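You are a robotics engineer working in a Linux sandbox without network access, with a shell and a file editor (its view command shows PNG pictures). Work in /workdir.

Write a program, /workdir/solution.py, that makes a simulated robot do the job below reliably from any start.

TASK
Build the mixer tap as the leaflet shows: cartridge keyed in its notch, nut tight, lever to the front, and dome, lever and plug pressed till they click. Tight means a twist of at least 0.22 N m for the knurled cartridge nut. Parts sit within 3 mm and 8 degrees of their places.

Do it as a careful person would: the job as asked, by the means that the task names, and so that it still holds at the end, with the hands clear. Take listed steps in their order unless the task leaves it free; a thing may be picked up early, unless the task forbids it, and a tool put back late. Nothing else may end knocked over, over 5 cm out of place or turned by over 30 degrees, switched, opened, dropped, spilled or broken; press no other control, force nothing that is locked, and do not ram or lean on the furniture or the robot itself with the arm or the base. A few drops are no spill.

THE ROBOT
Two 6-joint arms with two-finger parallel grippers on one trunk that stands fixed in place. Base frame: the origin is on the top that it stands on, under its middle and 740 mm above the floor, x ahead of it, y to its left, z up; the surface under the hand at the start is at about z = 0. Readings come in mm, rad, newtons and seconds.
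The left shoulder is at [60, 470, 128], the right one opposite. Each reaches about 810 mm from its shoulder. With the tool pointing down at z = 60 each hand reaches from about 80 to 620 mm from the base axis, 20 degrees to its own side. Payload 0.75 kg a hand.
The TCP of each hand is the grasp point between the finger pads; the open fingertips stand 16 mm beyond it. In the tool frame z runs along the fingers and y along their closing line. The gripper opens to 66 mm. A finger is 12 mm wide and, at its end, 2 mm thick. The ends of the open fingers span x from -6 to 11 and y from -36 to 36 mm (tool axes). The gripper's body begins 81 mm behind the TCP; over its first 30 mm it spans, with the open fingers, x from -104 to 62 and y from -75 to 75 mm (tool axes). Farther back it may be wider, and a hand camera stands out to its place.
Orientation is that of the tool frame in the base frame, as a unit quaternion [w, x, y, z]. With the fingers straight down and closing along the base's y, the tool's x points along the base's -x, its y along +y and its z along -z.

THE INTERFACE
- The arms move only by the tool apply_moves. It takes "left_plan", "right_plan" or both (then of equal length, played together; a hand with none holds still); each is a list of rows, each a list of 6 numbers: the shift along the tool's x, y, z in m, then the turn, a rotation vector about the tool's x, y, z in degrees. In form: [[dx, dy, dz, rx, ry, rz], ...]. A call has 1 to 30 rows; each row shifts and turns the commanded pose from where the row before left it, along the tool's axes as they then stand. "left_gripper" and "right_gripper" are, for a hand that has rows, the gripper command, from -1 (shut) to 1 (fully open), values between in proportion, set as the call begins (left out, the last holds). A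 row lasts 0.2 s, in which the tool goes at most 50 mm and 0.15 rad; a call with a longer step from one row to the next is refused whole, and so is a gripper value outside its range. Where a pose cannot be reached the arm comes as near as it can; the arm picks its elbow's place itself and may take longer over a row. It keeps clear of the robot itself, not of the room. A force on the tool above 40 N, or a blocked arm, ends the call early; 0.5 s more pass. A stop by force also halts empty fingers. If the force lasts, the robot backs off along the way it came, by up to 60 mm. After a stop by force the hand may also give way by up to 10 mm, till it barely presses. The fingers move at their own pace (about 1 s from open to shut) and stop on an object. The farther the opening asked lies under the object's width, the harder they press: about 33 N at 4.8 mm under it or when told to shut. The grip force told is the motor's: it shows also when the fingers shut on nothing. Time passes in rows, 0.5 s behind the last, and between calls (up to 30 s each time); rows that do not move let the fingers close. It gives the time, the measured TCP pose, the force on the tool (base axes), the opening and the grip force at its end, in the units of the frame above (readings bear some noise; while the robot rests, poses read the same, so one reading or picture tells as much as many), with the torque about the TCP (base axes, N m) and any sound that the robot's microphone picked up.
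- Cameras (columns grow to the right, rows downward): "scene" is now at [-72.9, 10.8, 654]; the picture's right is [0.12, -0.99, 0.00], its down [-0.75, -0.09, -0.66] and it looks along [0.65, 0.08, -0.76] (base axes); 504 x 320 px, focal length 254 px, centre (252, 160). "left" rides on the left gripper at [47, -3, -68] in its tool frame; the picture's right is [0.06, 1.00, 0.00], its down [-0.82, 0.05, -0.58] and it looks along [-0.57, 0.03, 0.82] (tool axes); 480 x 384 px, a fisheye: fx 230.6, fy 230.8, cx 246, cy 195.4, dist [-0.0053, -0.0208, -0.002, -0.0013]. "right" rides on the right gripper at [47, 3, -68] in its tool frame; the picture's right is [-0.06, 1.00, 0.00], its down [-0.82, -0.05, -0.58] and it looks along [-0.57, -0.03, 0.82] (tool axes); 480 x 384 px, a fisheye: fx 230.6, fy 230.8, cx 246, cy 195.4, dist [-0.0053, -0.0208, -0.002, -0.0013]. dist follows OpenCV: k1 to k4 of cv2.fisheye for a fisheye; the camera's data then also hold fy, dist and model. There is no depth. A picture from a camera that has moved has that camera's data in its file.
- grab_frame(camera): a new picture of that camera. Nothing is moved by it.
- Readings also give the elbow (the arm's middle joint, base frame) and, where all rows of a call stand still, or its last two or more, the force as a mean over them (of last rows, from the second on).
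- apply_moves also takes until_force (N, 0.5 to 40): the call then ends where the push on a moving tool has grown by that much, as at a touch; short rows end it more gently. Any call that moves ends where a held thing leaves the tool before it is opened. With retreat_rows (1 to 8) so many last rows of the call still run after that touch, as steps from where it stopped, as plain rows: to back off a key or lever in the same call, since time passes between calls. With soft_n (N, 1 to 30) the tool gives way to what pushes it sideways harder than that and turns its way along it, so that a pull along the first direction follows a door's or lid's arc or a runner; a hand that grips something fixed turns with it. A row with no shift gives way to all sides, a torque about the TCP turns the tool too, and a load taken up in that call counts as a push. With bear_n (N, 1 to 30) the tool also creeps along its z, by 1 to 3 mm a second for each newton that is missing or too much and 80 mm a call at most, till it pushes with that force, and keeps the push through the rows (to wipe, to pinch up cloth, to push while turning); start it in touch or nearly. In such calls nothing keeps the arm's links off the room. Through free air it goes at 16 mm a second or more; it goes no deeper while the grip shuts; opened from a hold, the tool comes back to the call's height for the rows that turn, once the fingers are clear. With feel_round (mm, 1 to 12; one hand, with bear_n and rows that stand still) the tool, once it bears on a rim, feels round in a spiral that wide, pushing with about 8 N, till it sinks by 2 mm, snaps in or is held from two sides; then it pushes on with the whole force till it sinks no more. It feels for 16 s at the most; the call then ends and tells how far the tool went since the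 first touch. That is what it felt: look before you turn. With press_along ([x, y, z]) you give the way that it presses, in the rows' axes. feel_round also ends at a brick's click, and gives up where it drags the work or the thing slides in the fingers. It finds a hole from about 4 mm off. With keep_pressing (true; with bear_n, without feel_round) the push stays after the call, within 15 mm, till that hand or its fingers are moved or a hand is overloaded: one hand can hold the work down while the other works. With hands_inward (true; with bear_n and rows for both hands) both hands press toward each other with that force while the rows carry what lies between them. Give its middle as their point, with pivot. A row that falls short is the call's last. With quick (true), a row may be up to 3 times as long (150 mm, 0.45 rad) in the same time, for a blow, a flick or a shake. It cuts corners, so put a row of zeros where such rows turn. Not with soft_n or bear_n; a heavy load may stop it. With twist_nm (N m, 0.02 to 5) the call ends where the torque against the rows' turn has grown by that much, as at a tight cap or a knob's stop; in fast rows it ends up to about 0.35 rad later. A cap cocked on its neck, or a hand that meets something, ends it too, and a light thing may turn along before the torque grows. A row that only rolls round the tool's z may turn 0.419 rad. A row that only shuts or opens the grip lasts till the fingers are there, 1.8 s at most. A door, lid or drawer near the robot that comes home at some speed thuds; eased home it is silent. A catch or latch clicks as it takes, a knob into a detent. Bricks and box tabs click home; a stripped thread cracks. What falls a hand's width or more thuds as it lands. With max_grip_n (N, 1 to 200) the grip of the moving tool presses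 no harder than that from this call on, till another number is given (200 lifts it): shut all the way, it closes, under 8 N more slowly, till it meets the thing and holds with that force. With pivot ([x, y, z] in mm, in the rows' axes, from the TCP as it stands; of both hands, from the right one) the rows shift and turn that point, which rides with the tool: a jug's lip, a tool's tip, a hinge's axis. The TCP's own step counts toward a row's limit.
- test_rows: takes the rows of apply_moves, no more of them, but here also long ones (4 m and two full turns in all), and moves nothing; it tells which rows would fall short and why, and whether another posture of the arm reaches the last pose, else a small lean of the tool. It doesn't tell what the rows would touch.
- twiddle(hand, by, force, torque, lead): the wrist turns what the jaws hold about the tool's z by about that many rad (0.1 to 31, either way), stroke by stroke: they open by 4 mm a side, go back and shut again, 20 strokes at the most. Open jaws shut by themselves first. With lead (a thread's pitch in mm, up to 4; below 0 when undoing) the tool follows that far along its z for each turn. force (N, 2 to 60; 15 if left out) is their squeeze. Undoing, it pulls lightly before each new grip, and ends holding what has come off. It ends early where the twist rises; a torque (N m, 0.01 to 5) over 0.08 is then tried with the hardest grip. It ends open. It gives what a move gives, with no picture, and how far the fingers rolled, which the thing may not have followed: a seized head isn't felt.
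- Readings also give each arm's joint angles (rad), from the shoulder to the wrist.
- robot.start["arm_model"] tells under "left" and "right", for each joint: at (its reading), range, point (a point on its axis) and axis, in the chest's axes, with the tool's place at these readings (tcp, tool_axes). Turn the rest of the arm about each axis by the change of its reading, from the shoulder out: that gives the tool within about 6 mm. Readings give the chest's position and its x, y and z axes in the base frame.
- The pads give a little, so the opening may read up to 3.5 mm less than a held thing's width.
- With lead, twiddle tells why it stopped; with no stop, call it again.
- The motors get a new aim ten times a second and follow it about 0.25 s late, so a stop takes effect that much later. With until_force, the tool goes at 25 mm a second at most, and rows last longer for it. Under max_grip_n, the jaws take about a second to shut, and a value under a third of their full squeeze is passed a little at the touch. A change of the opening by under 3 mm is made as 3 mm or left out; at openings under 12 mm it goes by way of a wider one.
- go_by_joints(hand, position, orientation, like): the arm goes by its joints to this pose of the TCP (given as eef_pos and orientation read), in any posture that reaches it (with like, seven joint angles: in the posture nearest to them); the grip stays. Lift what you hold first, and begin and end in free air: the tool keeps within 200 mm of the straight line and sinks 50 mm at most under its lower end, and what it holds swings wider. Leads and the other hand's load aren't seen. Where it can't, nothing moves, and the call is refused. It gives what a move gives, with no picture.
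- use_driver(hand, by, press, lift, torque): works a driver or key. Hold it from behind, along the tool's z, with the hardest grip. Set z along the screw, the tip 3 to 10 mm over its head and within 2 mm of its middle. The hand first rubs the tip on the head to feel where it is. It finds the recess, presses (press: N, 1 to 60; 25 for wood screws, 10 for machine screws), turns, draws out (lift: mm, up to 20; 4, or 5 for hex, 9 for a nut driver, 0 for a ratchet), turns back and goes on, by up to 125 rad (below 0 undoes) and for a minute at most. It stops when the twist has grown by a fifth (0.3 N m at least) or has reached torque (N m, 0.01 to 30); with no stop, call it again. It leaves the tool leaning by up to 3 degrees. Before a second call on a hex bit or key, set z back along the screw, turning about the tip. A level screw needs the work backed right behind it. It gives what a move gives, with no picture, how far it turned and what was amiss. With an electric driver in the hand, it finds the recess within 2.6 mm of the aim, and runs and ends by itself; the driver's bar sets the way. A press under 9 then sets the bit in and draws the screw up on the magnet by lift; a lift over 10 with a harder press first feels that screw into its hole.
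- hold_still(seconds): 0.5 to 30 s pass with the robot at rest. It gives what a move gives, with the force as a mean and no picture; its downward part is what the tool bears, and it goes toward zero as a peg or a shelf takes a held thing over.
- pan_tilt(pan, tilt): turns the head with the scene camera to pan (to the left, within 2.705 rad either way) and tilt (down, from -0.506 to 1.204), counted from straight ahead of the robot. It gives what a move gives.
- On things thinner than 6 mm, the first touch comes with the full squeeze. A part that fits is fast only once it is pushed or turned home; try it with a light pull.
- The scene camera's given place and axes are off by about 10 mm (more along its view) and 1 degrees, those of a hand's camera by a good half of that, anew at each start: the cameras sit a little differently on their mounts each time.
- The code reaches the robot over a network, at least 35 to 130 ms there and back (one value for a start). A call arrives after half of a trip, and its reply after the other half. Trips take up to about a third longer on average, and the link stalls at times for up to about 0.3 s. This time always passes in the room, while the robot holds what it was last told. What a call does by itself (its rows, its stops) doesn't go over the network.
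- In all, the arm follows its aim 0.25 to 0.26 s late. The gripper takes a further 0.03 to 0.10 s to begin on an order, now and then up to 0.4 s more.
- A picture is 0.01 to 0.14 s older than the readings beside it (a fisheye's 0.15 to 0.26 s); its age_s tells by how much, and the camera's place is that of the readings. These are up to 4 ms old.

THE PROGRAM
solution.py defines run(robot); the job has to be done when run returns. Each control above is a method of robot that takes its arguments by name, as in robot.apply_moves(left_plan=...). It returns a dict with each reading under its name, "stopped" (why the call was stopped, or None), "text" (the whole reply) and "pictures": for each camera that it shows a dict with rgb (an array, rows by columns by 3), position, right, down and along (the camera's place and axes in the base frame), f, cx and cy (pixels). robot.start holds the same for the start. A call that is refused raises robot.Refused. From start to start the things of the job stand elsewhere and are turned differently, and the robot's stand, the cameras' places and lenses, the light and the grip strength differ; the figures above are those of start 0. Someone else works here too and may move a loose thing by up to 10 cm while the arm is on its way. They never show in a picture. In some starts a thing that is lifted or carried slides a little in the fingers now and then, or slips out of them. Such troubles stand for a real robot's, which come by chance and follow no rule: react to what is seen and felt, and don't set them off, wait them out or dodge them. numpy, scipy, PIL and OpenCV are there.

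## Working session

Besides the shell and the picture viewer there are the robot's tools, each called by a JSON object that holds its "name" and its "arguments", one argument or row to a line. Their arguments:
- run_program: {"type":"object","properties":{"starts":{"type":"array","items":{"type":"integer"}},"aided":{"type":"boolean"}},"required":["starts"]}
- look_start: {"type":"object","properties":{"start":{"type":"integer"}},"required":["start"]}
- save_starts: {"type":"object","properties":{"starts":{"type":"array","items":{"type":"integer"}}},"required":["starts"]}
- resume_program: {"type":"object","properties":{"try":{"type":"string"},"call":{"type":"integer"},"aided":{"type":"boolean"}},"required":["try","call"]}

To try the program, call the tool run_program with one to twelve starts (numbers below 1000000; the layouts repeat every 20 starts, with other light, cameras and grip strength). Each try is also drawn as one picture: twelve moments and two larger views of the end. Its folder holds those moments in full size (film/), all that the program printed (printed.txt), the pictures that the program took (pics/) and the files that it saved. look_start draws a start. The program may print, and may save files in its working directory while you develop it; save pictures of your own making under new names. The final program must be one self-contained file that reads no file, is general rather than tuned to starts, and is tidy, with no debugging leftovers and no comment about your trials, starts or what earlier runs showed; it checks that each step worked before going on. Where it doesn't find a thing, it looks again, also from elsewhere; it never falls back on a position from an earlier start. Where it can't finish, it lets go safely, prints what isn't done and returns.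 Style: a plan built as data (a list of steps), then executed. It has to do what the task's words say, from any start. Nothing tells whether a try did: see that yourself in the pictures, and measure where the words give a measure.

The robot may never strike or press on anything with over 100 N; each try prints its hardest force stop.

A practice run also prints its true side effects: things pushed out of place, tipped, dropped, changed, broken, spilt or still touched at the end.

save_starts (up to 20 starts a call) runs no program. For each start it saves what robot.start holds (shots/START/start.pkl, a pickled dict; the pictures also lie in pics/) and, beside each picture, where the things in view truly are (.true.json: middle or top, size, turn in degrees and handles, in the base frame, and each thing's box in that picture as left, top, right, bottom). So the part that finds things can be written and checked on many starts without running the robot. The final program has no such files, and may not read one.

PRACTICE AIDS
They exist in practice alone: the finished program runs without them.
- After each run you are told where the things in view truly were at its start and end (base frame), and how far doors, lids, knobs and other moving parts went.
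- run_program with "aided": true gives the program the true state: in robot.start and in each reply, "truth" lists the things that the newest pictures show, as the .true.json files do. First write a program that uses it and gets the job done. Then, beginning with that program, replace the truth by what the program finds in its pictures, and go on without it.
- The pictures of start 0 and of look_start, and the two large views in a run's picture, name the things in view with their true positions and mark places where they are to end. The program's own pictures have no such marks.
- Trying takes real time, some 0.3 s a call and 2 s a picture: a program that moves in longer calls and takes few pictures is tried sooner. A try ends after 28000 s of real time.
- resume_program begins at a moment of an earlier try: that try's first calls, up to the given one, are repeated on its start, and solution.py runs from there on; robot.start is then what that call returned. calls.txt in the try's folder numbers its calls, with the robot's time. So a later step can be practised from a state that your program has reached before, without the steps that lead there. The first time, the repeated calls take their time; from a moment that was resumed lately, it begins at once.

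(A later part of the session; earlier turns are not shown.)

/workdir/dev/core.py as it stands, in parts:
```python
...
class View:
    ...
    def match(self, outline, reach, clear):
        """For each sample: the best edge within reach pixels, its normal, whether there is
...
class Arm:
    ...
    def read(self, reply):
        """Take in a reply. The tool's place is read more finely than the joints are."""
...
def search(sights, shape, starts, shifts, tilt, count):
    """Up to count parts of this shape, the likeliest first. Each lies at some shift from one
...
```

```bash
cd /workdir; python - <<'E'
import re
t=open('runs/041_start48/replies.txt').read()
for blk in re.split(r'\n(?=#\d+ )',t):
    n=int(re.match(r'#(\d+)',blk).group(1))
    if 371<=n<=394 or 404<=n<=417:
        head=blk.split('\n')[0]
        rows=head.count('[')-1
        g=lambda k:(re.search(k+r': (.*)',blk) or [0,''])[1]
        print(n,rows,re.sub(r"'left_plan': \[\[.*\]\]",'',head)[16:70],g('time_s'),g('left_eef_pos'),g('left_ft_force'),g('left_torque'),g('left_width'),g('left_grip_force'),g('left_joint angles')[-8:])
E
```

```text
371 1  {, 'left_gripper': 0.8787878787878789, 'max_grip_n':  512.4 [281.7, 18.6, 135.8] [-0.3, 0.3, 0.9] [0.02, 0.01, 0.03] 62.2 0.0  -2.695]
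372 3  {}  513.6 [281.7, 19.1, 139.8] [-4.0, 9.6, -3.4] [-0.13, -0.04, -0.03] 62.2 0.0  -2.695]
373 30  {}  520.4 [282.5, 18.8, 140.2] [-2.4, 6.6, -1.1] [-0.1, -0.05, 0.0] 62.2 0.1 , 1.044]
374 16  {}  524.2 [282.2, 18.5, 140.0] [0.1, 1.8, 1.4] [0.1, 0.08, -0.01] 62.2 0.0 , 2.796]
375 2  {}  525.2 [281.5, 17.0, 136.6] [5.6, -10.3, 1.3] [0.13, 0.03, 0.03] 62.2 0.1 , 2.796]
376 1  {, 'left_gripper': -1.0, 'max_grip_n': 20}  527.1 [281.9, 17.0, 137.4] [2.2, -4.0, -2.8] [-0.1, -0.2, -0.02] 47.8 15.7 , 2.796]
377 4  {}  528.5 [281.8, 17.0, 137.3] [3.3, -5.5, 0.5] [0.09, 0.2, 0.02] 47.8 16.0 , 2.796]
378 14  {, 'twist_nm': 0.3}  532.0 [280.9, 17.5, 137.0] [-0.2, 0.9, -0.2] [-0.25, 0.02, 0.08] 47.8 15.9 3, 1.41]
379 14  {, 'twist_nm': 0.3}  535.4 [281.4, 18.5, 136.8] [-0.5, -0.5, 0.7] [0.13, 0.15, 0.05] 47.8 16.0 , 0.007]
380 14  {, 'twist_nm': 0.3}  538.9 [282.2, 18.6, 136.4] [0.1, 0.6, 0.0] [0.27, 0.26, 0.1] 47.8 16.2  -1.389]
381 13  {, 'twist_nm': 0.3}  542.1 [282.5, 17.7, 136.5] [-1.2, 1.2, -0.4] [-0.12, 0.13, 0.04] 47.8 16.2  -2.695]
382 1  {, 'left_gripper': 0.8787878787878789, 'max_grip_n':  543.1 [282.8, 17.8, 136.7] [-1.7, 1.7, -2.4] [-0.17, -0.02, 0.04] 62.0 0.1  -2.698]
383 3  {}  544.4 [281.6, 18.6, 141.2] [-3.5, 8.3, -1.9] [-0.14, -0.02, -0.03] 62.0 0.0  -2.697]
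384 30  {}  551.0 [281.8, 17.8, 141.2] [0.5, 1.1, 0.3] [0.12, 0.09, 0.01] 62.0 0.1 , 1.044]
385 16  {}  554.8 [281.9, 17.5, 141.1] [-2.2, 3.9, -0.4] [0.0, 0.06, -0.04] 62.0 0.0 , 2.789]
386 2  {}  555.8 [282.0, 17.0, 138.5] [0.8, -2.5, 2.5] [0.16, 0.02, 0.0] 62.0 0.1 , 2.787]
387 2  {}  556.8 [282.1, 17.8, 137.1] [1.2, -3.6, 1.7] [0.12, 0.14, 0.01] 62.0 0.0 , 2.787]
388 1  {, 'left_gripper': -1.0, 'max_grip_n': 20}  558.5 [281.7, 17.3, 136.3] [0.1, -0.8, 2.3] [-0.12, 0.09, 0.02] 49.2 16.2 , 2.789]
389 4  {}  560.0 [281.7, 17.4, 136.3] [1.2, -1.1, 7.9] [0.06, 0.26, 0.01] 49.2 16.1 , 2.789]
390 14  {, 'twist_nm': 0.3}  563.4 [281.2, 17.9, 135.5] [-0.6, -0.4, 10.1] [0.12, 0.1, 0.02] 49.2 15.9 , 1.405]
391 14  {, 'twist_nm': 0.3}  566.8 [281.7, 18.0, 135.0] [-1.1, 0.5, 4.5] [0.11, 0.1, 0.27] 49.2 15.7 , 0.023]
392 14  {, 'twist_nm': 0.3}  571.9 [290.3, 23.9, 134.3] [3.9, 1.1, 8.6] [0.14, -0.1, 0.33] 46.2 14.9  -1.374]
393 13  {, 'twist_nm': 0.3}  574.5 [296.3, 17.8, 136.0] [2.4, -1.2, -5.9] [0.04, -0.08, 0.03] 12.0 10.4  -2.372]
394 3  {}  575.8 [297.9, 19.2, 136.4] [0.1, 1.7, -2.7] [-0.12, -0.14, 0.03] 0.0 21.3  -2.389]
404 1  {, 'left_gripper': 0.8787878787878789, 'max_grip_n':  589.1 [299.5, 18.3, 136.7] [3.1, -5.9, 2.3] [0.09, 0.11, -0.03] 62.2 0.0  -2.562]
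405 3  {}  590.4 [279.6, 18.3, 137.4] [1.0, 0.0, -4.0] [-0.07, -0.07, 0.0] 62.2 0.1  -2.541]
406 30  {}  597.0 [270.7, 19.8, 145.2] [-9.8, 13.7, -3.0] [-0.01, -0.01, -0.36] 60.2 0.1 , 1.157]
407 15  {}  600.6 [277.4, 17.8, 147.0] [-1.2, 2.8, -2.6] [-0.04, -0.05, -0.02] 62.2 0.1 , 2.793]
408 2  {}  601.6 [280.7, 17.8, 140.8] [2.2, -3.5, 2.9] [0.12, -0.01, 0.0] 62.2 0.0 , 2.786]
409 2  {}  602.7 [281.1, 18.9, 141.7] [-5.0, 8.2, -2.8] [-0.12, 0.01, 0.01] 62.2 0.0 , 2.786]
410 2  {}  603.7 [282.0, 17.5, 138.3] [-3.8, 8.6, -2.8] [0.0, -0.05, 0.01] 62.2 0.1 , 2.784]
411 2  {}  604.7 [282.1, 18.0, 135.2] [1.7, -2.8, 2.5] [0.09, 0.09, 0.01] 62.2 0.0 , 2.782]
412 1  {, 'left_gripper': -1.0, 'max_grip_n': 20}  607.1 [281.7, 17.7, 134.5] [-0.9, 4.3, -0.1] [-0.11, -0.11, 0.02] 0.0 2.2 , 2.784]
413 4  {}  608.5 [281.5, 18.4, 133.5] [1.3, -2.8, 1.9] [0.14, 0.03, 0.02] 0.0 2.7 , 2.784]
414 14  {, 'twist_nm': 0.3}  612.0 [281.2, 18.7, 130.3] [-3.3, 7.3, -1.3] [-0.16, -0.01, -0.02] 0.0 2.7 , 1.405]
415 14  {, 'twist_nm': 0.3}  615.4 [281.7, 18.2, 129.6] [-2.1, 1.5, -0.1] [0.11, 0.02, 0.02] 0.0 2.5 , 0.007]
416 14  {, 'twist_nm': 0.3}  618.8 [281.0, 18.9, 129.2] [-1.8, 3.1, -0.3] [0.02, 0.05, 0.06] 0.0 2.5  -1.396]
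417 13  {, 'twist_nm': 0.3}  622.0 [281.1, 18.7, 129.1] [-2.6, 3.0, -0.1] [0.04, 0.02, -0.02] 0.0 2.5  -2.691]
```

View /workdir/runs/041_start48/film.png

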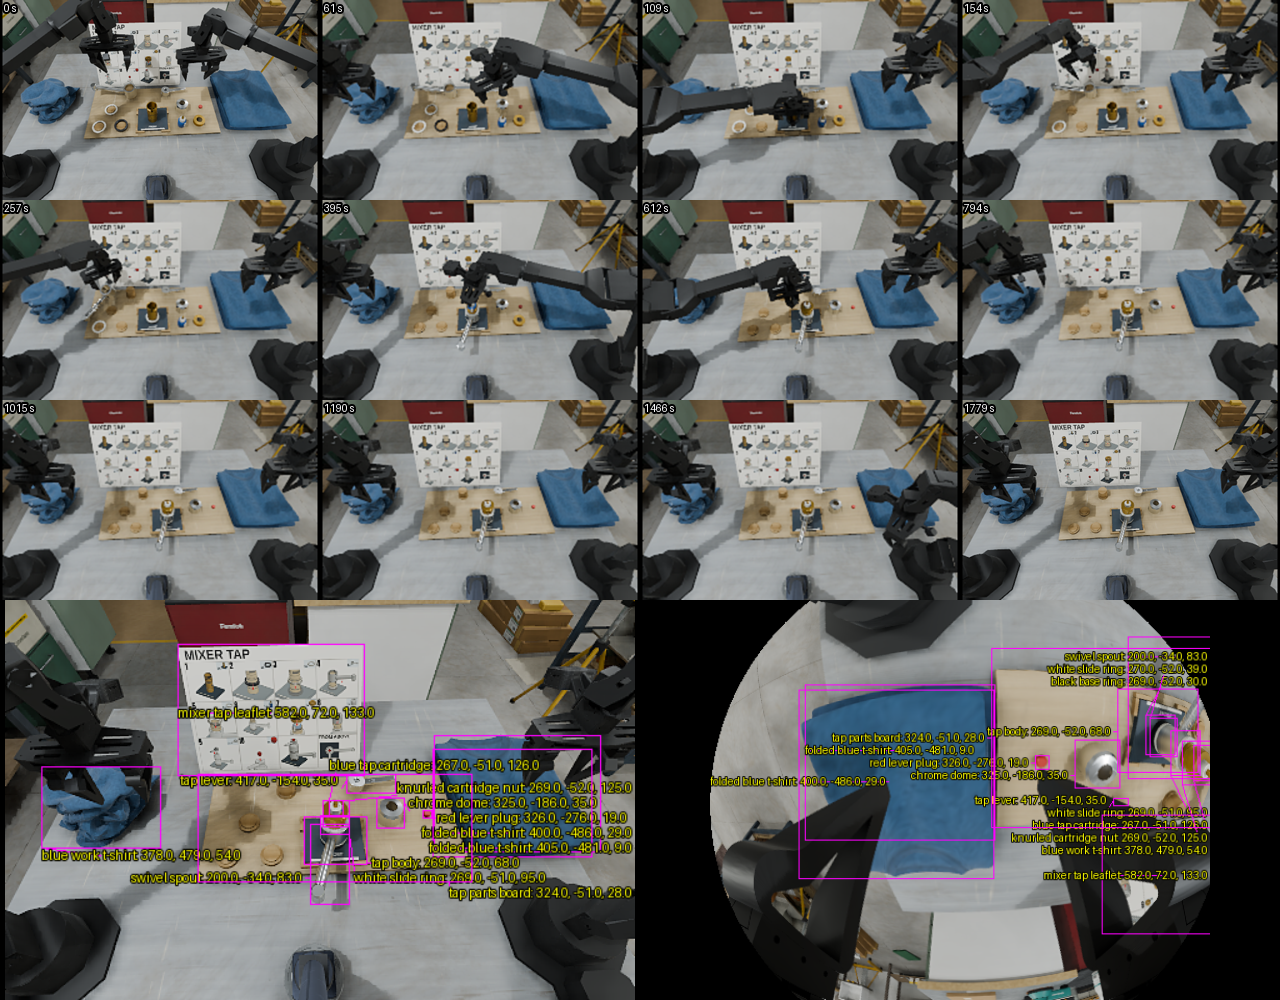

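```bash
cd /workdir; python - <<'E'
import re,glob,numpy as np
for d in sorted(glob.glob('runs/0[34][0-9]_start*')):
    try: L=open(d+'/log.txt').read()
    except: continue
    st=re.findall(r'\[(\d+) \d+s\]    stroke (\d) (\w+) (\w+) (\S+) (\S+) \[(.*?)\] \[(.*?)\]',L)
    if not st: continue
    t=open(d+'/replies.txt').read()
    B={int(re.match(r'#(\d+)',b).group(1)):b for b in re.split(r'\n(?=#\d+ )',t)}
    n,k,side,loose,roll,w,F,T=st[-1]
    g=lambda n,k:(re.search(side+k+r': (.*)',B[n]) or [0,''])[1]
    ti=re.findall(r'tighten (\S+) (\S+) \[.*?, (\S+)\]',L)
    free=[abs(float(g(m,'_torque').strip('[]').split(',')[2])) for s in st[:-1] for m in range(int(s[0])-3,int(s[0])+1)]
    print(d[5:],k,side[0],'roll',roll,'w',w,'grip',g(int(n),'_grip_force'),'free',max(free or [0]),'T',T.split(',')[2],'|',' '.join(f'{float(r)-float(ti[0][1]):.3f}/{q}' for e,r,q in ti))
E
```

```text
032_start0 3 l roll 0.04 w 47.9 grip 19.5 free 0.08 T  -0.05 | 0.000/0.25 -0.002/0.42 -0.021/0.53
032_start11 3 l roll 0.07 w 47.9 grip 15.9 free 0.08 T  -0.25 | 0.000/0.03 0.000/0.24 -0.010/0.49
032_start6 3 l roll 0.04 w 47.8 grip 16.9 free 0.07 T  0.0 | 0.000/0.21 -0.002/0.44
037_start0 3 l roll -0.19 w 47.9 grip 17.6 free 0.09 T  -0.24 | 0.000/0.06 0.000/0.19 -0.003/0.43
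037_start1 3 l roll 0.11 w 47.9 grip 17.9 free 0.1 T  -0.4 | 0.000/-0.1 0.000/0.19 -0.001/0.45
037_start12 3 l roll -0.45 w 49.0 grip 18.4 free 0.11 T  -0.15 | 0.000/0.06 -0.002/0.29 -0.016/0.42 -0.042/0.35 -0.053/0.42 -0.075/0.43
038_start10 4 r roll -2.49 w 47.9 grip 17.1 free 0.31 T  -0.16 | 0.000/-0.05 0.007/0.2 0.028/0.22 0.044/0.22 0.065/0.24 0.086/0.28 0.105/0.34 0.124/0.3 0.133/0.37 0.157/0.39 -2.841/0.06 -2.839/0.24 -2.834/0.44
038_start13 3 l roll -0.14 w 48.1 grip 19.6 free 0.08 T  -0.35 | 0.000/-0.09 0.000/0.11 -0.002/0.44
038_start14 3 r roll 0.22 w 48.3 grip 17.9 free 0.11 T  -0.13 | 0.000/0.16 0.001/0.36 0.012/0.53
038_start15 3 r roll 0.13 w 47.9 grip 19.9 free 0.09 T  -0.33 | 0.000/-0.09 0.000/0.24 0.002/0.4 0.016/0.53
039_start18 3 l roll -0.44 w 49.1 grip 18.6 free 0.1 T  -0.18 | 0.000/0.09 0.000/0.32 -0.007/0.46
039_start23 3 r roll -0.29 w 48.6 grip 14.9 free 0.09 T  -0.15 | 0.000/0.09 0.000/0.34 0.012/0.45
039_start27 3 r roll -0.08 w 48.1 grip 19.0 free 0.14 T  -0.14 | 0.000/0.1 0.002/0.46
039_start33 3 l roll 0.04 w 48.0 grip 17.0 free 0.05 T  -0.22 | 0.000/0.08 -0.002/0.28 -0.006/0.53
039_start37 3 l roll 0.2 w 47.9 grip 18.3 free 0.07 T  -0.48 | 0.000/-0.12 0.000/0.08 -0.002/0.43
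041_start41 3 l roll 0.04 w 48.0 grip 19.9 free 0.1 T  0.02 | 0.000/0.27 -0.006/0.43
041_start42 3 l roll -0.18 w 48.1 grip 17.8 free 0.09 T  -0.13 | 0.000/0.12 -0.002/0.39 -0.007/0.6
041_start43 3 l roll 0.05 w 47.9 grip 16.2 free 0.08 T  -0.26 | 0.000/0.0 0.000/0.26 -0.003/0.45
041_start44 3 r roll -0.09 w 47.7 grip 18.5 free 0.1 T  -0.37 | 0.000/0.05 0.002/0.21 0.009/0.44
041_start45 3 r roll -0.27 w 47.9 grip 19.1 free 0.11 T  -0.31 | 0.000/-0.11 0.000/0.17 0.001/0.44
041_start46 3 l roll 0.22 w 48.8 grip 17.1 free 0.09 T  -0.18 | 0.000/0.09 -0.002/0.3 -0.011/0.48
041_start47 3 r roll -0.1 w 47.8 grip 17.9 free 0.1 T  -0.33 | 0.000/-0.07 0.000/0.23 0.005/0.48
041_start48 6 l roll -2.69 w 0.0 grip 5.9 free 0.33 T  0.03 | 0.000/0.03 -0.018/0.03 -0.035/0.05 -0.049/0.02 -0.074/0.07 -0.096/0.05 -0.116/0.05 -0.135/0.06 -0.157/0.05 -0.173/0.04
041_start50 3 r roll -0.17 w 48.1 grip 18.5 free 0.11 T  -0.25 | 0.000/0.01 0.000/0.2 0.007/0.52
041_start51 3 r roll -0.24 w 49.5 grip 20.7 free 0.07 T  -0.29 | 0.000/-0.09 0.000/0.1 0.005/0.43
```

```bash
cd /workdir; show(){ f=runs/$1/log.txt; n=$(grep -n "TROUBLE $2" $f | head -1 | cut -d: -f1); sed -n "$((n-$3)),$((n+$4))p" $f | grep -v "look \|axis" | cut -c1-170; echo; }; show 041_start48 spout 21 0;  show 041_start50 white 8 0; show 041_start43 lever 14 0
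```

```text
[109 148s] plan spout left cost 9 room [10.48  4.42 38.53] side 125 end 165 hand yaw -146 lean 15
[110 149s] route left [142.22 107.5  128.98] room 19 top 163
[113 155s]    spot [145.41 103.25  21.45] [ 0.73 -0.45 -0.64  0.26  0.41  0.97] 89 0.61 0.6 | ERR [-0.3 -1.   0.8] tilt 3 dyaw 1
[113 155s]    key 1 | ERR [-0.3 -1.   0.8] tilt 3 dyaw 1
[115 157s]    spot [145.75 103.65  22.21] [ 0.34  0.4   0.75 -0.23  0.06  0.28] 84 0.61 0.6 | ERR [-0.3 -0.4  1.3] tilt 3 dyaw 1
[118 160s]    spot [145.87 103.86  22.3 ] [ 0.12  0.21  0.09  0.31 -0.16 -0.06] 74 0.62 0.6 | ERR [-0.2 -0.4  1.7] tilt 3 dyaw 1
[118 160s]    at [-0.32 -0.5   0.72  0.26 -0.08 -0.41]
[119 161s]    shut 56.8 26.2 [-0.16 -0.4   1.24  0.37 -0.18 -0.39]
[120 161s]    hold 56.8 [ 0.07 -0.09  0.05  0.48  0.38  0.34] 68 0.64 0.62 tilt 1.9 | ERR [ 0.3 -0.4  1.3] tilt 2 dyaw 0
[122 163s]    hold 56.8 [-0.93  0.19  0.28 -0.63 -1.58 -0.54] 63 0.57 0.56 tilt 1.7 | ERR [ 0.4 -0.1  1.5] tilt 3 dyaw 1
[124 164s]    hold 56.8 [-2.52  0.32  0.29 -1.34 -4.02 -0.28] 71 0.61 0.59 tilt 4.0 | ERR [-0.3 -0.2  1.3] tilt 5 dyaw 0
[126 166s]    hold 56.8 [-3.07  0.51  0.57 -1.11 -4.96 -1.08] 69 0.56 0.55 tilt 4.9 | ERR [-0.2  0.6  0.8] tilt 6 dyaw -0
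[128 167s]    hold 56.0 [-7.5   0.7   3.42 -0.65 -9.33 -2.35] 75 0.55 0.54 tilt 9.4 | ERR [-1.7 -0.8 -2.6] tilt 8 dyaw 1
[128 167s] TROUBLE spout a pose is out of reach

[257 347s]    hold 55.4 [-0.06 -0.03  0.13  0.14 -0.1  -0.06] 58 0.6 0.58 tilt 0.3 | ERR [ 1.2 -1.6 -0.6] tilt 1
[258 348s]     over [  0.01   0.5  127.27] tilt 0.3 yaw -11.5 F [ 2.09 -3.6   1.9 ] w 55.4
[259 349s]     down 119 [ -0.51  -0.76 117.3 ] tilt 0.3 yaw -11.4 F [ 2.89 -5.6   9.5 ] w 54.8
[260 350s]     down 112 [ -0.49  -0.8  117.23] tilt 0.6 yaw -11.4 F [-0.11 -4.8  14.6 ] w 54.8
[263 352s]    hold 54.8 [ -1.16   0.12  11.66  -0.61 -16.26   0.07] 20 0.43 0.4 tilt 16.0 | ERR [  1.9  -4.2 -11.5] tilt 21
[263 352s] TROUBLE white ring a pose is out of reach

[361 500s]    spot [144.12 -63.49  22.88] [-0.36  0.29  1.22  1.28  0.22  0.92] 63 0.61 0.6 | ERR [-1.   0.7 -0.1] tilt 10 dyaw -1
[364 502s]    spot [144.31 -64.33  22.88] [ 0.19 -0.84  0.   -1.16 -0.26  0.99] 61 0.59 0.58 | ERR [-0.1  0.2  0.8] tilt 10 dyaw 0
[364 502s]    at [ 0.34  0.52 -0.28 -1.23 -0.17  1.2 ]
[365 504s]    shut 41.4 24.7 [ 0.44  0.25  0.21 -1.33 -0.11  1.19]
[366 504s]    hold 41.4 [-0.54  0.16  0.08  0.2  -0.13  0.12] 47 0.58 0.56 tilt 9.4 | ERR [-0.7  0.5  0.9] tilt 10 dyaw 1
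[368 506s]    hold 41.4 [-0.    0.01 -0.07  0.26 -0.1   0.05] 44 0.54 0.52 tilt 0.1 | ERR [-0.1  0.5  0.9] tilt 0 dyaw 1
[370 507s]    hold 41.4 [ 0.01  0.07  0.16 -0.39  0.28 -0.24] 52 0.65 0.62 tilt 1.0 | ERR [-0.3 -0.   0.9] tilt 1 dyaw 1
[370 507s] route right [ -2.14  -0.69 205.26] room 27 top 225
[371 512s]    >> apply_moves {} stopped in row 20 (right hand): the held thing left the tool; the commanded pose is now the measured one | heard: thud stopped in row 20 (
[371 512s] TROUBLE lever the lever has slipped out of the hand
```

```bash
cd /workdir; f=runs/041_start51/log.txt; n=$(grep -n "plan plug" $f | head -1 | cut -d: -f1); sed -n "$n,\$p" $f | grep -v "look \|route\|found\|  lead" | cut -c1-150 | head -90
```

```text
[421 531s] plan plug right cost 5 room [39.59   inf  8.22] side 45 end 21 hand yaw 45 lean 15
[425 538s]    spot [  54.97 -225.11   13.5 ] [ 0.17 -0.33  0.15  0.05  0.04 -0.01] 52 0.79 0.76 | ERR [-0.1 -0.   1.5] tilt 0
[425 538s]    key 0 | ERR [-0.1 -0.   1.5] tilt 0
[427 540s]    spot [  55.31 -225.26   12.61] [ 0.34 -0.14 -0.89 -0.   -0.05  0.03] 45 0.69 0.66 | ERR [ 0.3 -0.2  0.6] tilt 0
[438 550s]    spot [  55.87 -224.6    11.99] [ 0.56  0.66 -0.62  0.06  0.01  0.01] 37 0.57 0.55 | ERR [ 0.8  0.5 -0. ] tilt 0
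[443 554s]    at [-2.77 -0.02 -2.05 -0.45  0.08 -0.29]
[444 556s]    shut 16.4 33.4 [-2.95 -0.06 -2.   -0.37  0.12 -0.38]
[445 556s]    hold 16.4 [-0.46 -1.84  0.17 -0.51 -0.28  0.25] 28 0.59 0.55 tilt 0.1 | ERR [ 1.5  1.3 -0.1] tilt 0
[447 557s]    hold 16.4 [-0.35 -0.11  0.45  0.04 -0.15 -0.02] 31 0.67 0.63 tilt 0.5 | ERR [ 1.5  1.1 -0.7] tilt 1
[449 558s]    hold 16.4 [-0.12 -0.03  0.2   0.11 -0.01 -0.05] 33 0.71 0.66 tilt 0.3 | ERR [ 1.   1.  -0.9] tilt 0
[451 562s]    hold 16.4 [ 0.05  0.03 -0.28 -0.09 -0.02  0.04] 30 0.65 0.61 tilt 0.9 | ERR [ 1.3  1.3 -0.8] tilt 1
[451 562s]    axis lever [ -0.14   0.2  147.97] 78 0.64
[454 565s]    hold 16.4 [ 0.38 -0.04 -0.34  0.17  0.69 -0.08] 31 0.68 0.64 tilt 0.6 | ERR [ 0.6  1.5 -0.1] tilt 0
[454 565s]    axis lever [ -0.18   0.45 147.55] 69 0.61
[459 570s]     over [ -0.04  -0.5  179.56] tilt 0.2 yaw 21.1 F [2.  3.2 1.3] w 16.4
[460 571s]     down 172.5 [  0.82   1.25 176.84] tilt 0.7 yaw 21.1 F [3.4 6.6 2.5] w 16.4
[461 572s]     down 172.5 [ -0.22   1.56 177.01] tilt 0.7 yaw 21.2 F [2.4 5.3 2. ] w 16.4
[464 574s]    hold 16.4 [-0.16  0.09  0.05  0.04 -0.58 -0.02] 30 0.66 0.62 tilt 0.9 | ERR [0.9 1.1 0.3] tilt 1
[464 574s]    axis lever [ -0.07   0.53 147.71] 75 0.62
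[467 577s]     over [  0.24  -0.61 181.04] tilt 0.0 yaw 21.2 F [1.4 3.5 2.6] w 16.4
[468 578s]     down 172.5 [ -0.71  -0.92 176.28] tilt 0.3 yaw 21.3 F [1.6 2.9 3.2] w 16.4
[469 579s]     down 172.5 [ -0.06   0.4  175.12] tilt 0.1 yaw 21.3 F [1.  2.9 2.4] w 16.4
[470 580s]     down 172.5 [ -0.06   0.31 174.93] tilt 0.0 yaw 21.3 F [0.9 1.9 0.4] w 16.4
[473 582s]    hold 16.4 [ 0.02 -0.07  0.03 -0.02  0.27  0.01] 29 0.64 0.6 tilt 0.3 | ERR [ 0.5  1.3 -0.3] tilt 0
[473 582s]    axis lever [ -0.12   0.38 147.88] 69 0.61
[478 587s]     over [  2.54  -0.67 181.29] tilt 0.4 yaw 21.1 F [1.4 2.8 0.1] w 16.4
[479 588s]     down 172.5 [  0.51   0.51 175.61] tilt 0.3 yaw 21.1 F [3.6 6.6 3. ] w 16.4
[480 589s]     down 172.5 [  1.41  -0.43 174.8 ] tilt 0.2 yaw 21.1 F [-0.2  0.6 -1.1] w 16.4
[483 591s]    hold 16.4 [ 0.09  0.05 -0.1  -0.16  0.18  0.08] 32 0.71 0.67 tilt 0.1 | ERR [ 1.4  0.9 -0.2] tilt 0
[483 591s]    axis lever [ -0.14   0.18 146.83] 73 0.64
[488 596s]     over [ -0.51   1.14 180.12] tilt 0.4 yaw 21.0 F [0.7 2.9 0.9] w 16.4
[489 597s]     down 172.5 [ -0.53   1.29 176.62] tilt 0.4 yaw 21.0 F [1.4 5.4 2.5] w 16.4
[490 598s]     down 172.5 [  0.53   0.61 174.73] tilt 0.4 yaw 21.1 F [2.8 5.7 3.1] w 16.4
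[491 599s]     down 172.5 [ -0.77   0.48 174.69] tilt 0.5 yaw 21.1 F [-0.7 -3.  -2.6] w 16.4
[494 601s]    hold 16.4 [-0.04  0.01  0.03  0.09 -0.06 -0.05] 31 0.69 0.65 tilt 0.5 | ERR [ 0.9  1.1 -0.1] tilt 1
[494 601s]    axis lever [  0.07   0.56 147.24] 73 0.63
[495 602s]     over [ -1.31   0.1  179.12] tilt 0.1 yaw 21.1 F [-1.7 -4.6 -1.9] w 16.4
[496 603s]     down 172.5 [ -0.67   0.42 176.24] tilt 0.0 yaw 21.1 F [0.9 3.3 2.4] w 16.4
[497 604s]     down 172.5 [ -0.79   0.42 175.96] tilt 0.1 yaw 21.1 F [2.4 3.8 3.1] w 16.4
[500 606s]    hold 16.4 [-0.04 -0.11  0.09  0.22 -0.11 -0.11] 32 0.7 0.66 tilt 0.0 | ERR [1.6 1.  0.5] tilt 0
[500 606s]    axis lever [  0.07   0.85 147.45] 69 0.62
[505 611s]     over [ -0.08  -1.11 180.96] tilt 0.1 yaw 21.1 F [ 0.9  0.3 -1.3] w 16.4
[506 612s]     down 172.5 [  0.39  -0.96 175.92] tilt 0.0 yaw 21.0 F [3.2 6.  2.5] w 16.4
[507 613s]     down 172.5 [  0.32  -1.12 175.73] tilt 0.1 yaw 21.0 F [4.2 7.  3.5] w 16.4
[510 615s]    hold 16.4 [ 0.16  0.07 -0.23 -0.07  0.02  0.03] 30 0.65 0.61 tilt 0.2 | ERR [ 0.7  1.4 -0.2] tilt 0
[510 615s]    axis lever [  0.19   0.66 147.64] 78 0.66
[515 620s]     over [  2.2    1.08 182.52] tilt 0.0 yaw 21.0 F [0.6 1.6 1.3] w 16.4
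[516 621s]     down 172.5 [  1.3    0.49 174.96] tilt 0.3 yaw 21.1 F [2.5 5.6 2.2] w 16.4
[517 622s]     down 172.5 [  1.32   0.61 174.82] tilt 0.2 yaw 21.1 F [2.6 5.5 2.3] w 16.4
[520 624s]    hold 16.4 [-0.03 -0.1   0.01  0.15 -0.01 -0.07] 30 0.66 0.62 tilt 0.1 | ERR [1.4 1.7 0.5] tilt 0
[520 624s]    axis lever [ -0.11   1.03 148.  ] 72 0.62
[522 626s]     over [ -1.31   1.48 178.71] tilt 0.3 yaw 21.0 F [4.1 7.  2.3] w 16.4
[523 627s]     down 172.5 [ -1.61   0.67 177.06] tilt 0.4 yaw 20.9 F [2.4 7.  3.3] w 16.4
[524 628s]     down 172.5 [ -1.27   1.29 174.99] tilt 0.2 yaw 20.9 F [3.3 5.7 2.7] w 16.4
[525 629s]     down 172.5 [ -1.26   1.21 174.89] tilt 0.3 yaw 20.9 F [3.1 5.2 2.3] w 16.4
[528 631s]    hold 16.4 [-0.03  0.03  0.08 -0.05  0.14  0.02] 31 0.67 0.63 tilt 0.3 | ERR [ 0.9  0.7 -0.1] tilt 1
[528 631s]    axis lever [  0.15   0.52 148.04] 77 0.68
[531 634s]     over [ -1.33  -1.38 179.54] tilt 0.1 yaw 21.1 F [3.4 6.1 2.5] w 16.4
[532 635s]     down 172.5 [ -1.26  -1.15 175.12] tilt 0.2 yaw 21.1 F [3.5 6.8 2.7] w 16.4
[533 636s]     down 172.5 [ -1.18  -1.08 175.03] tilt 0.2 yaw 21.1 F [2.9 6.  2.9] w 16.4
[536 638s]    hold 16.4 [-0.03  0.02 -0.   -0.04 -0.09  0.02] 32 0.72 0.67 tilt 0.4 | ERR [0.9 1.1 0.4] tilt 0
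[536 638s]    axis lever [  0.09   0.86 147.67] 75 0.66
[541 643s]     over [  1.    -1.6  181.22] tilt 0.1 yaw 21.1 F [-0.7  1.   0.5] w 16.4
[542 644s]     down 172.5 [  1.77  -2.09 179.16] tilt 0.2 yaw 21.1 F [1.9 5.7 2.8] w 16.4
[543 645s]     down 172.5 [  1.59  -1.91 178.75] tilt 0.1 yaw 21.2 F [2.6 4.8 3.6] w 16.4
[543 645s] TROUBLE plug the plug does not go on
[544 646s]    put down plug [  30. -120.   12.] tilt 0 lean 15
[547 652s]    hold 16.4 [-0.41 -0.04  0.71 -0.03 -0.34  0.02] 32 0.71 0.67 tilt 1.2 | ERR [ 1.5  1.2 -1. ] tilt 1
[593 712s]    study plug 3 [  33.18 -115.34   18.89] tilt 2 [0.74 1.97 0.74 1.6  0.74 0.95 0.74 1.47 0.74 0.66] | ERR [ 1.2  0.7 -0.1] tilt 0
[593 712s] plan plug right cost 5 room [18.31   inf  6.18] side 55 end 11 hand yaw 54 lean 15
[597 730s]    spot [  36.2  -127.74   11.83] [  3.18 -12.59  -0.06   0.01  -0.01  -0.02] 4 0.06 0.06 | ERR [ 77.4 -15.9  -0.2] tilt 0
[597 730s] TROUBLE plug the plug is no longer where it was
[639 787s]    study plug 3 [ -40.28 -110.96   19.1 ] tilt 1 [0.75 1.29 0.74 1.62 0.74 1.06 0.74 1.56 0.74 1.86] | ERR [0.7 1.  0.1] tilt 0
[639 787s] plan plug right cost 6 room [16.66   inf  6.94] side 65 end 1 hand yaw 66 lean 20
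[643 805s]    spot [ -40.09 -112.01   12.75] [ 0.08 -1.16  0.65 -0.04  0.05  0.02] 53 0.8 0.77 | ERR [ 0.8 -0.1  0.8] tilt 0
[643 805s]    key 0 | ERR [ 0.8 -0.1  0.8] tilt 0
[645 806s]    spot [ -39.57 -111.68   12.59] [ 0.51  0.32 -0.16 -0.05  0.04 -0.01] 47 0.73 0.7 | ERR [1.3 0.2 0.6] tilt 0
[648 808s]    spot [ -39.6  -111.36   12.57] [-0.03  0.32 -0.02 -0.09  0.12  0.04] 47 0.76 0.72 | ERR [1.3 0.5 0.6] tilt 0
[648 808s]    at [-0.14  0.56 -0.49  0.09  0.28 -0.18]
[649 809s]    shut 16.4 32.9 [ 0.14  1.03  0.57 -0.06  0.2   0.2 ]
[650 809s]    hold 16.4 [-0.17 -0.36  0.22 -0.27  0.57  0.18] 24 0.6 0.55 tilt 0.4 | ERR [0.9 0.6 0.4] tilt 0
[652 811s]    hold 16.4 [-0.26 -0.1  -0.07 -0.04 -0.99  0.03] 32 0.78 0.73 tilt 0.9 | ERR [1.6 0.8 0.7] tilt 1
[654 812s]    hold 16.4 [ 0.05  0.05 -0.21 -0.1  -0.13  0.06] 31 0.78 0.73 tilt 0.3 | ERR [0.9 0.6 0.4] tilt 1
[656 816s]    hold 16.4 [-0.2   0.04  0.68  0.02  0.73 -0.01] 29 0.69 0.65 tilt 1.0 | ERR [ 2.   0.8 -0.5] tilt 2
[656 816s]    axis lever [  0.44   0.6  147.62] 76 0.64
[659 818s]    hold 16.4 [ 0.16 -0.07 -0.11  0.1   0.2  -0.07] 30 0.74 0.69 tilt 0.2 | ERR [ 1.6  1.2 -0.4] tilt 1
[659 818s]    axis lever [  0.54  -0.4  147.75] 65 0.59
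[660 819s]     over [ -0.35  -0.08 177.13] tilt 0.1 yaw 0.7 F [4.  9.1 2.8] w 16.4
[661 820s]     down 172.5 [  0.6    0.23 173.4 ] tilt 0.2 yaw 0.7 F [3.4 7.1 2.3] w 16.4
[662 821s]     down 170.5 [ -0.03   0.01 170.39] tilt 0.2 yaw 1.0 F [2.5 4.7 1.4] w 16.4
```

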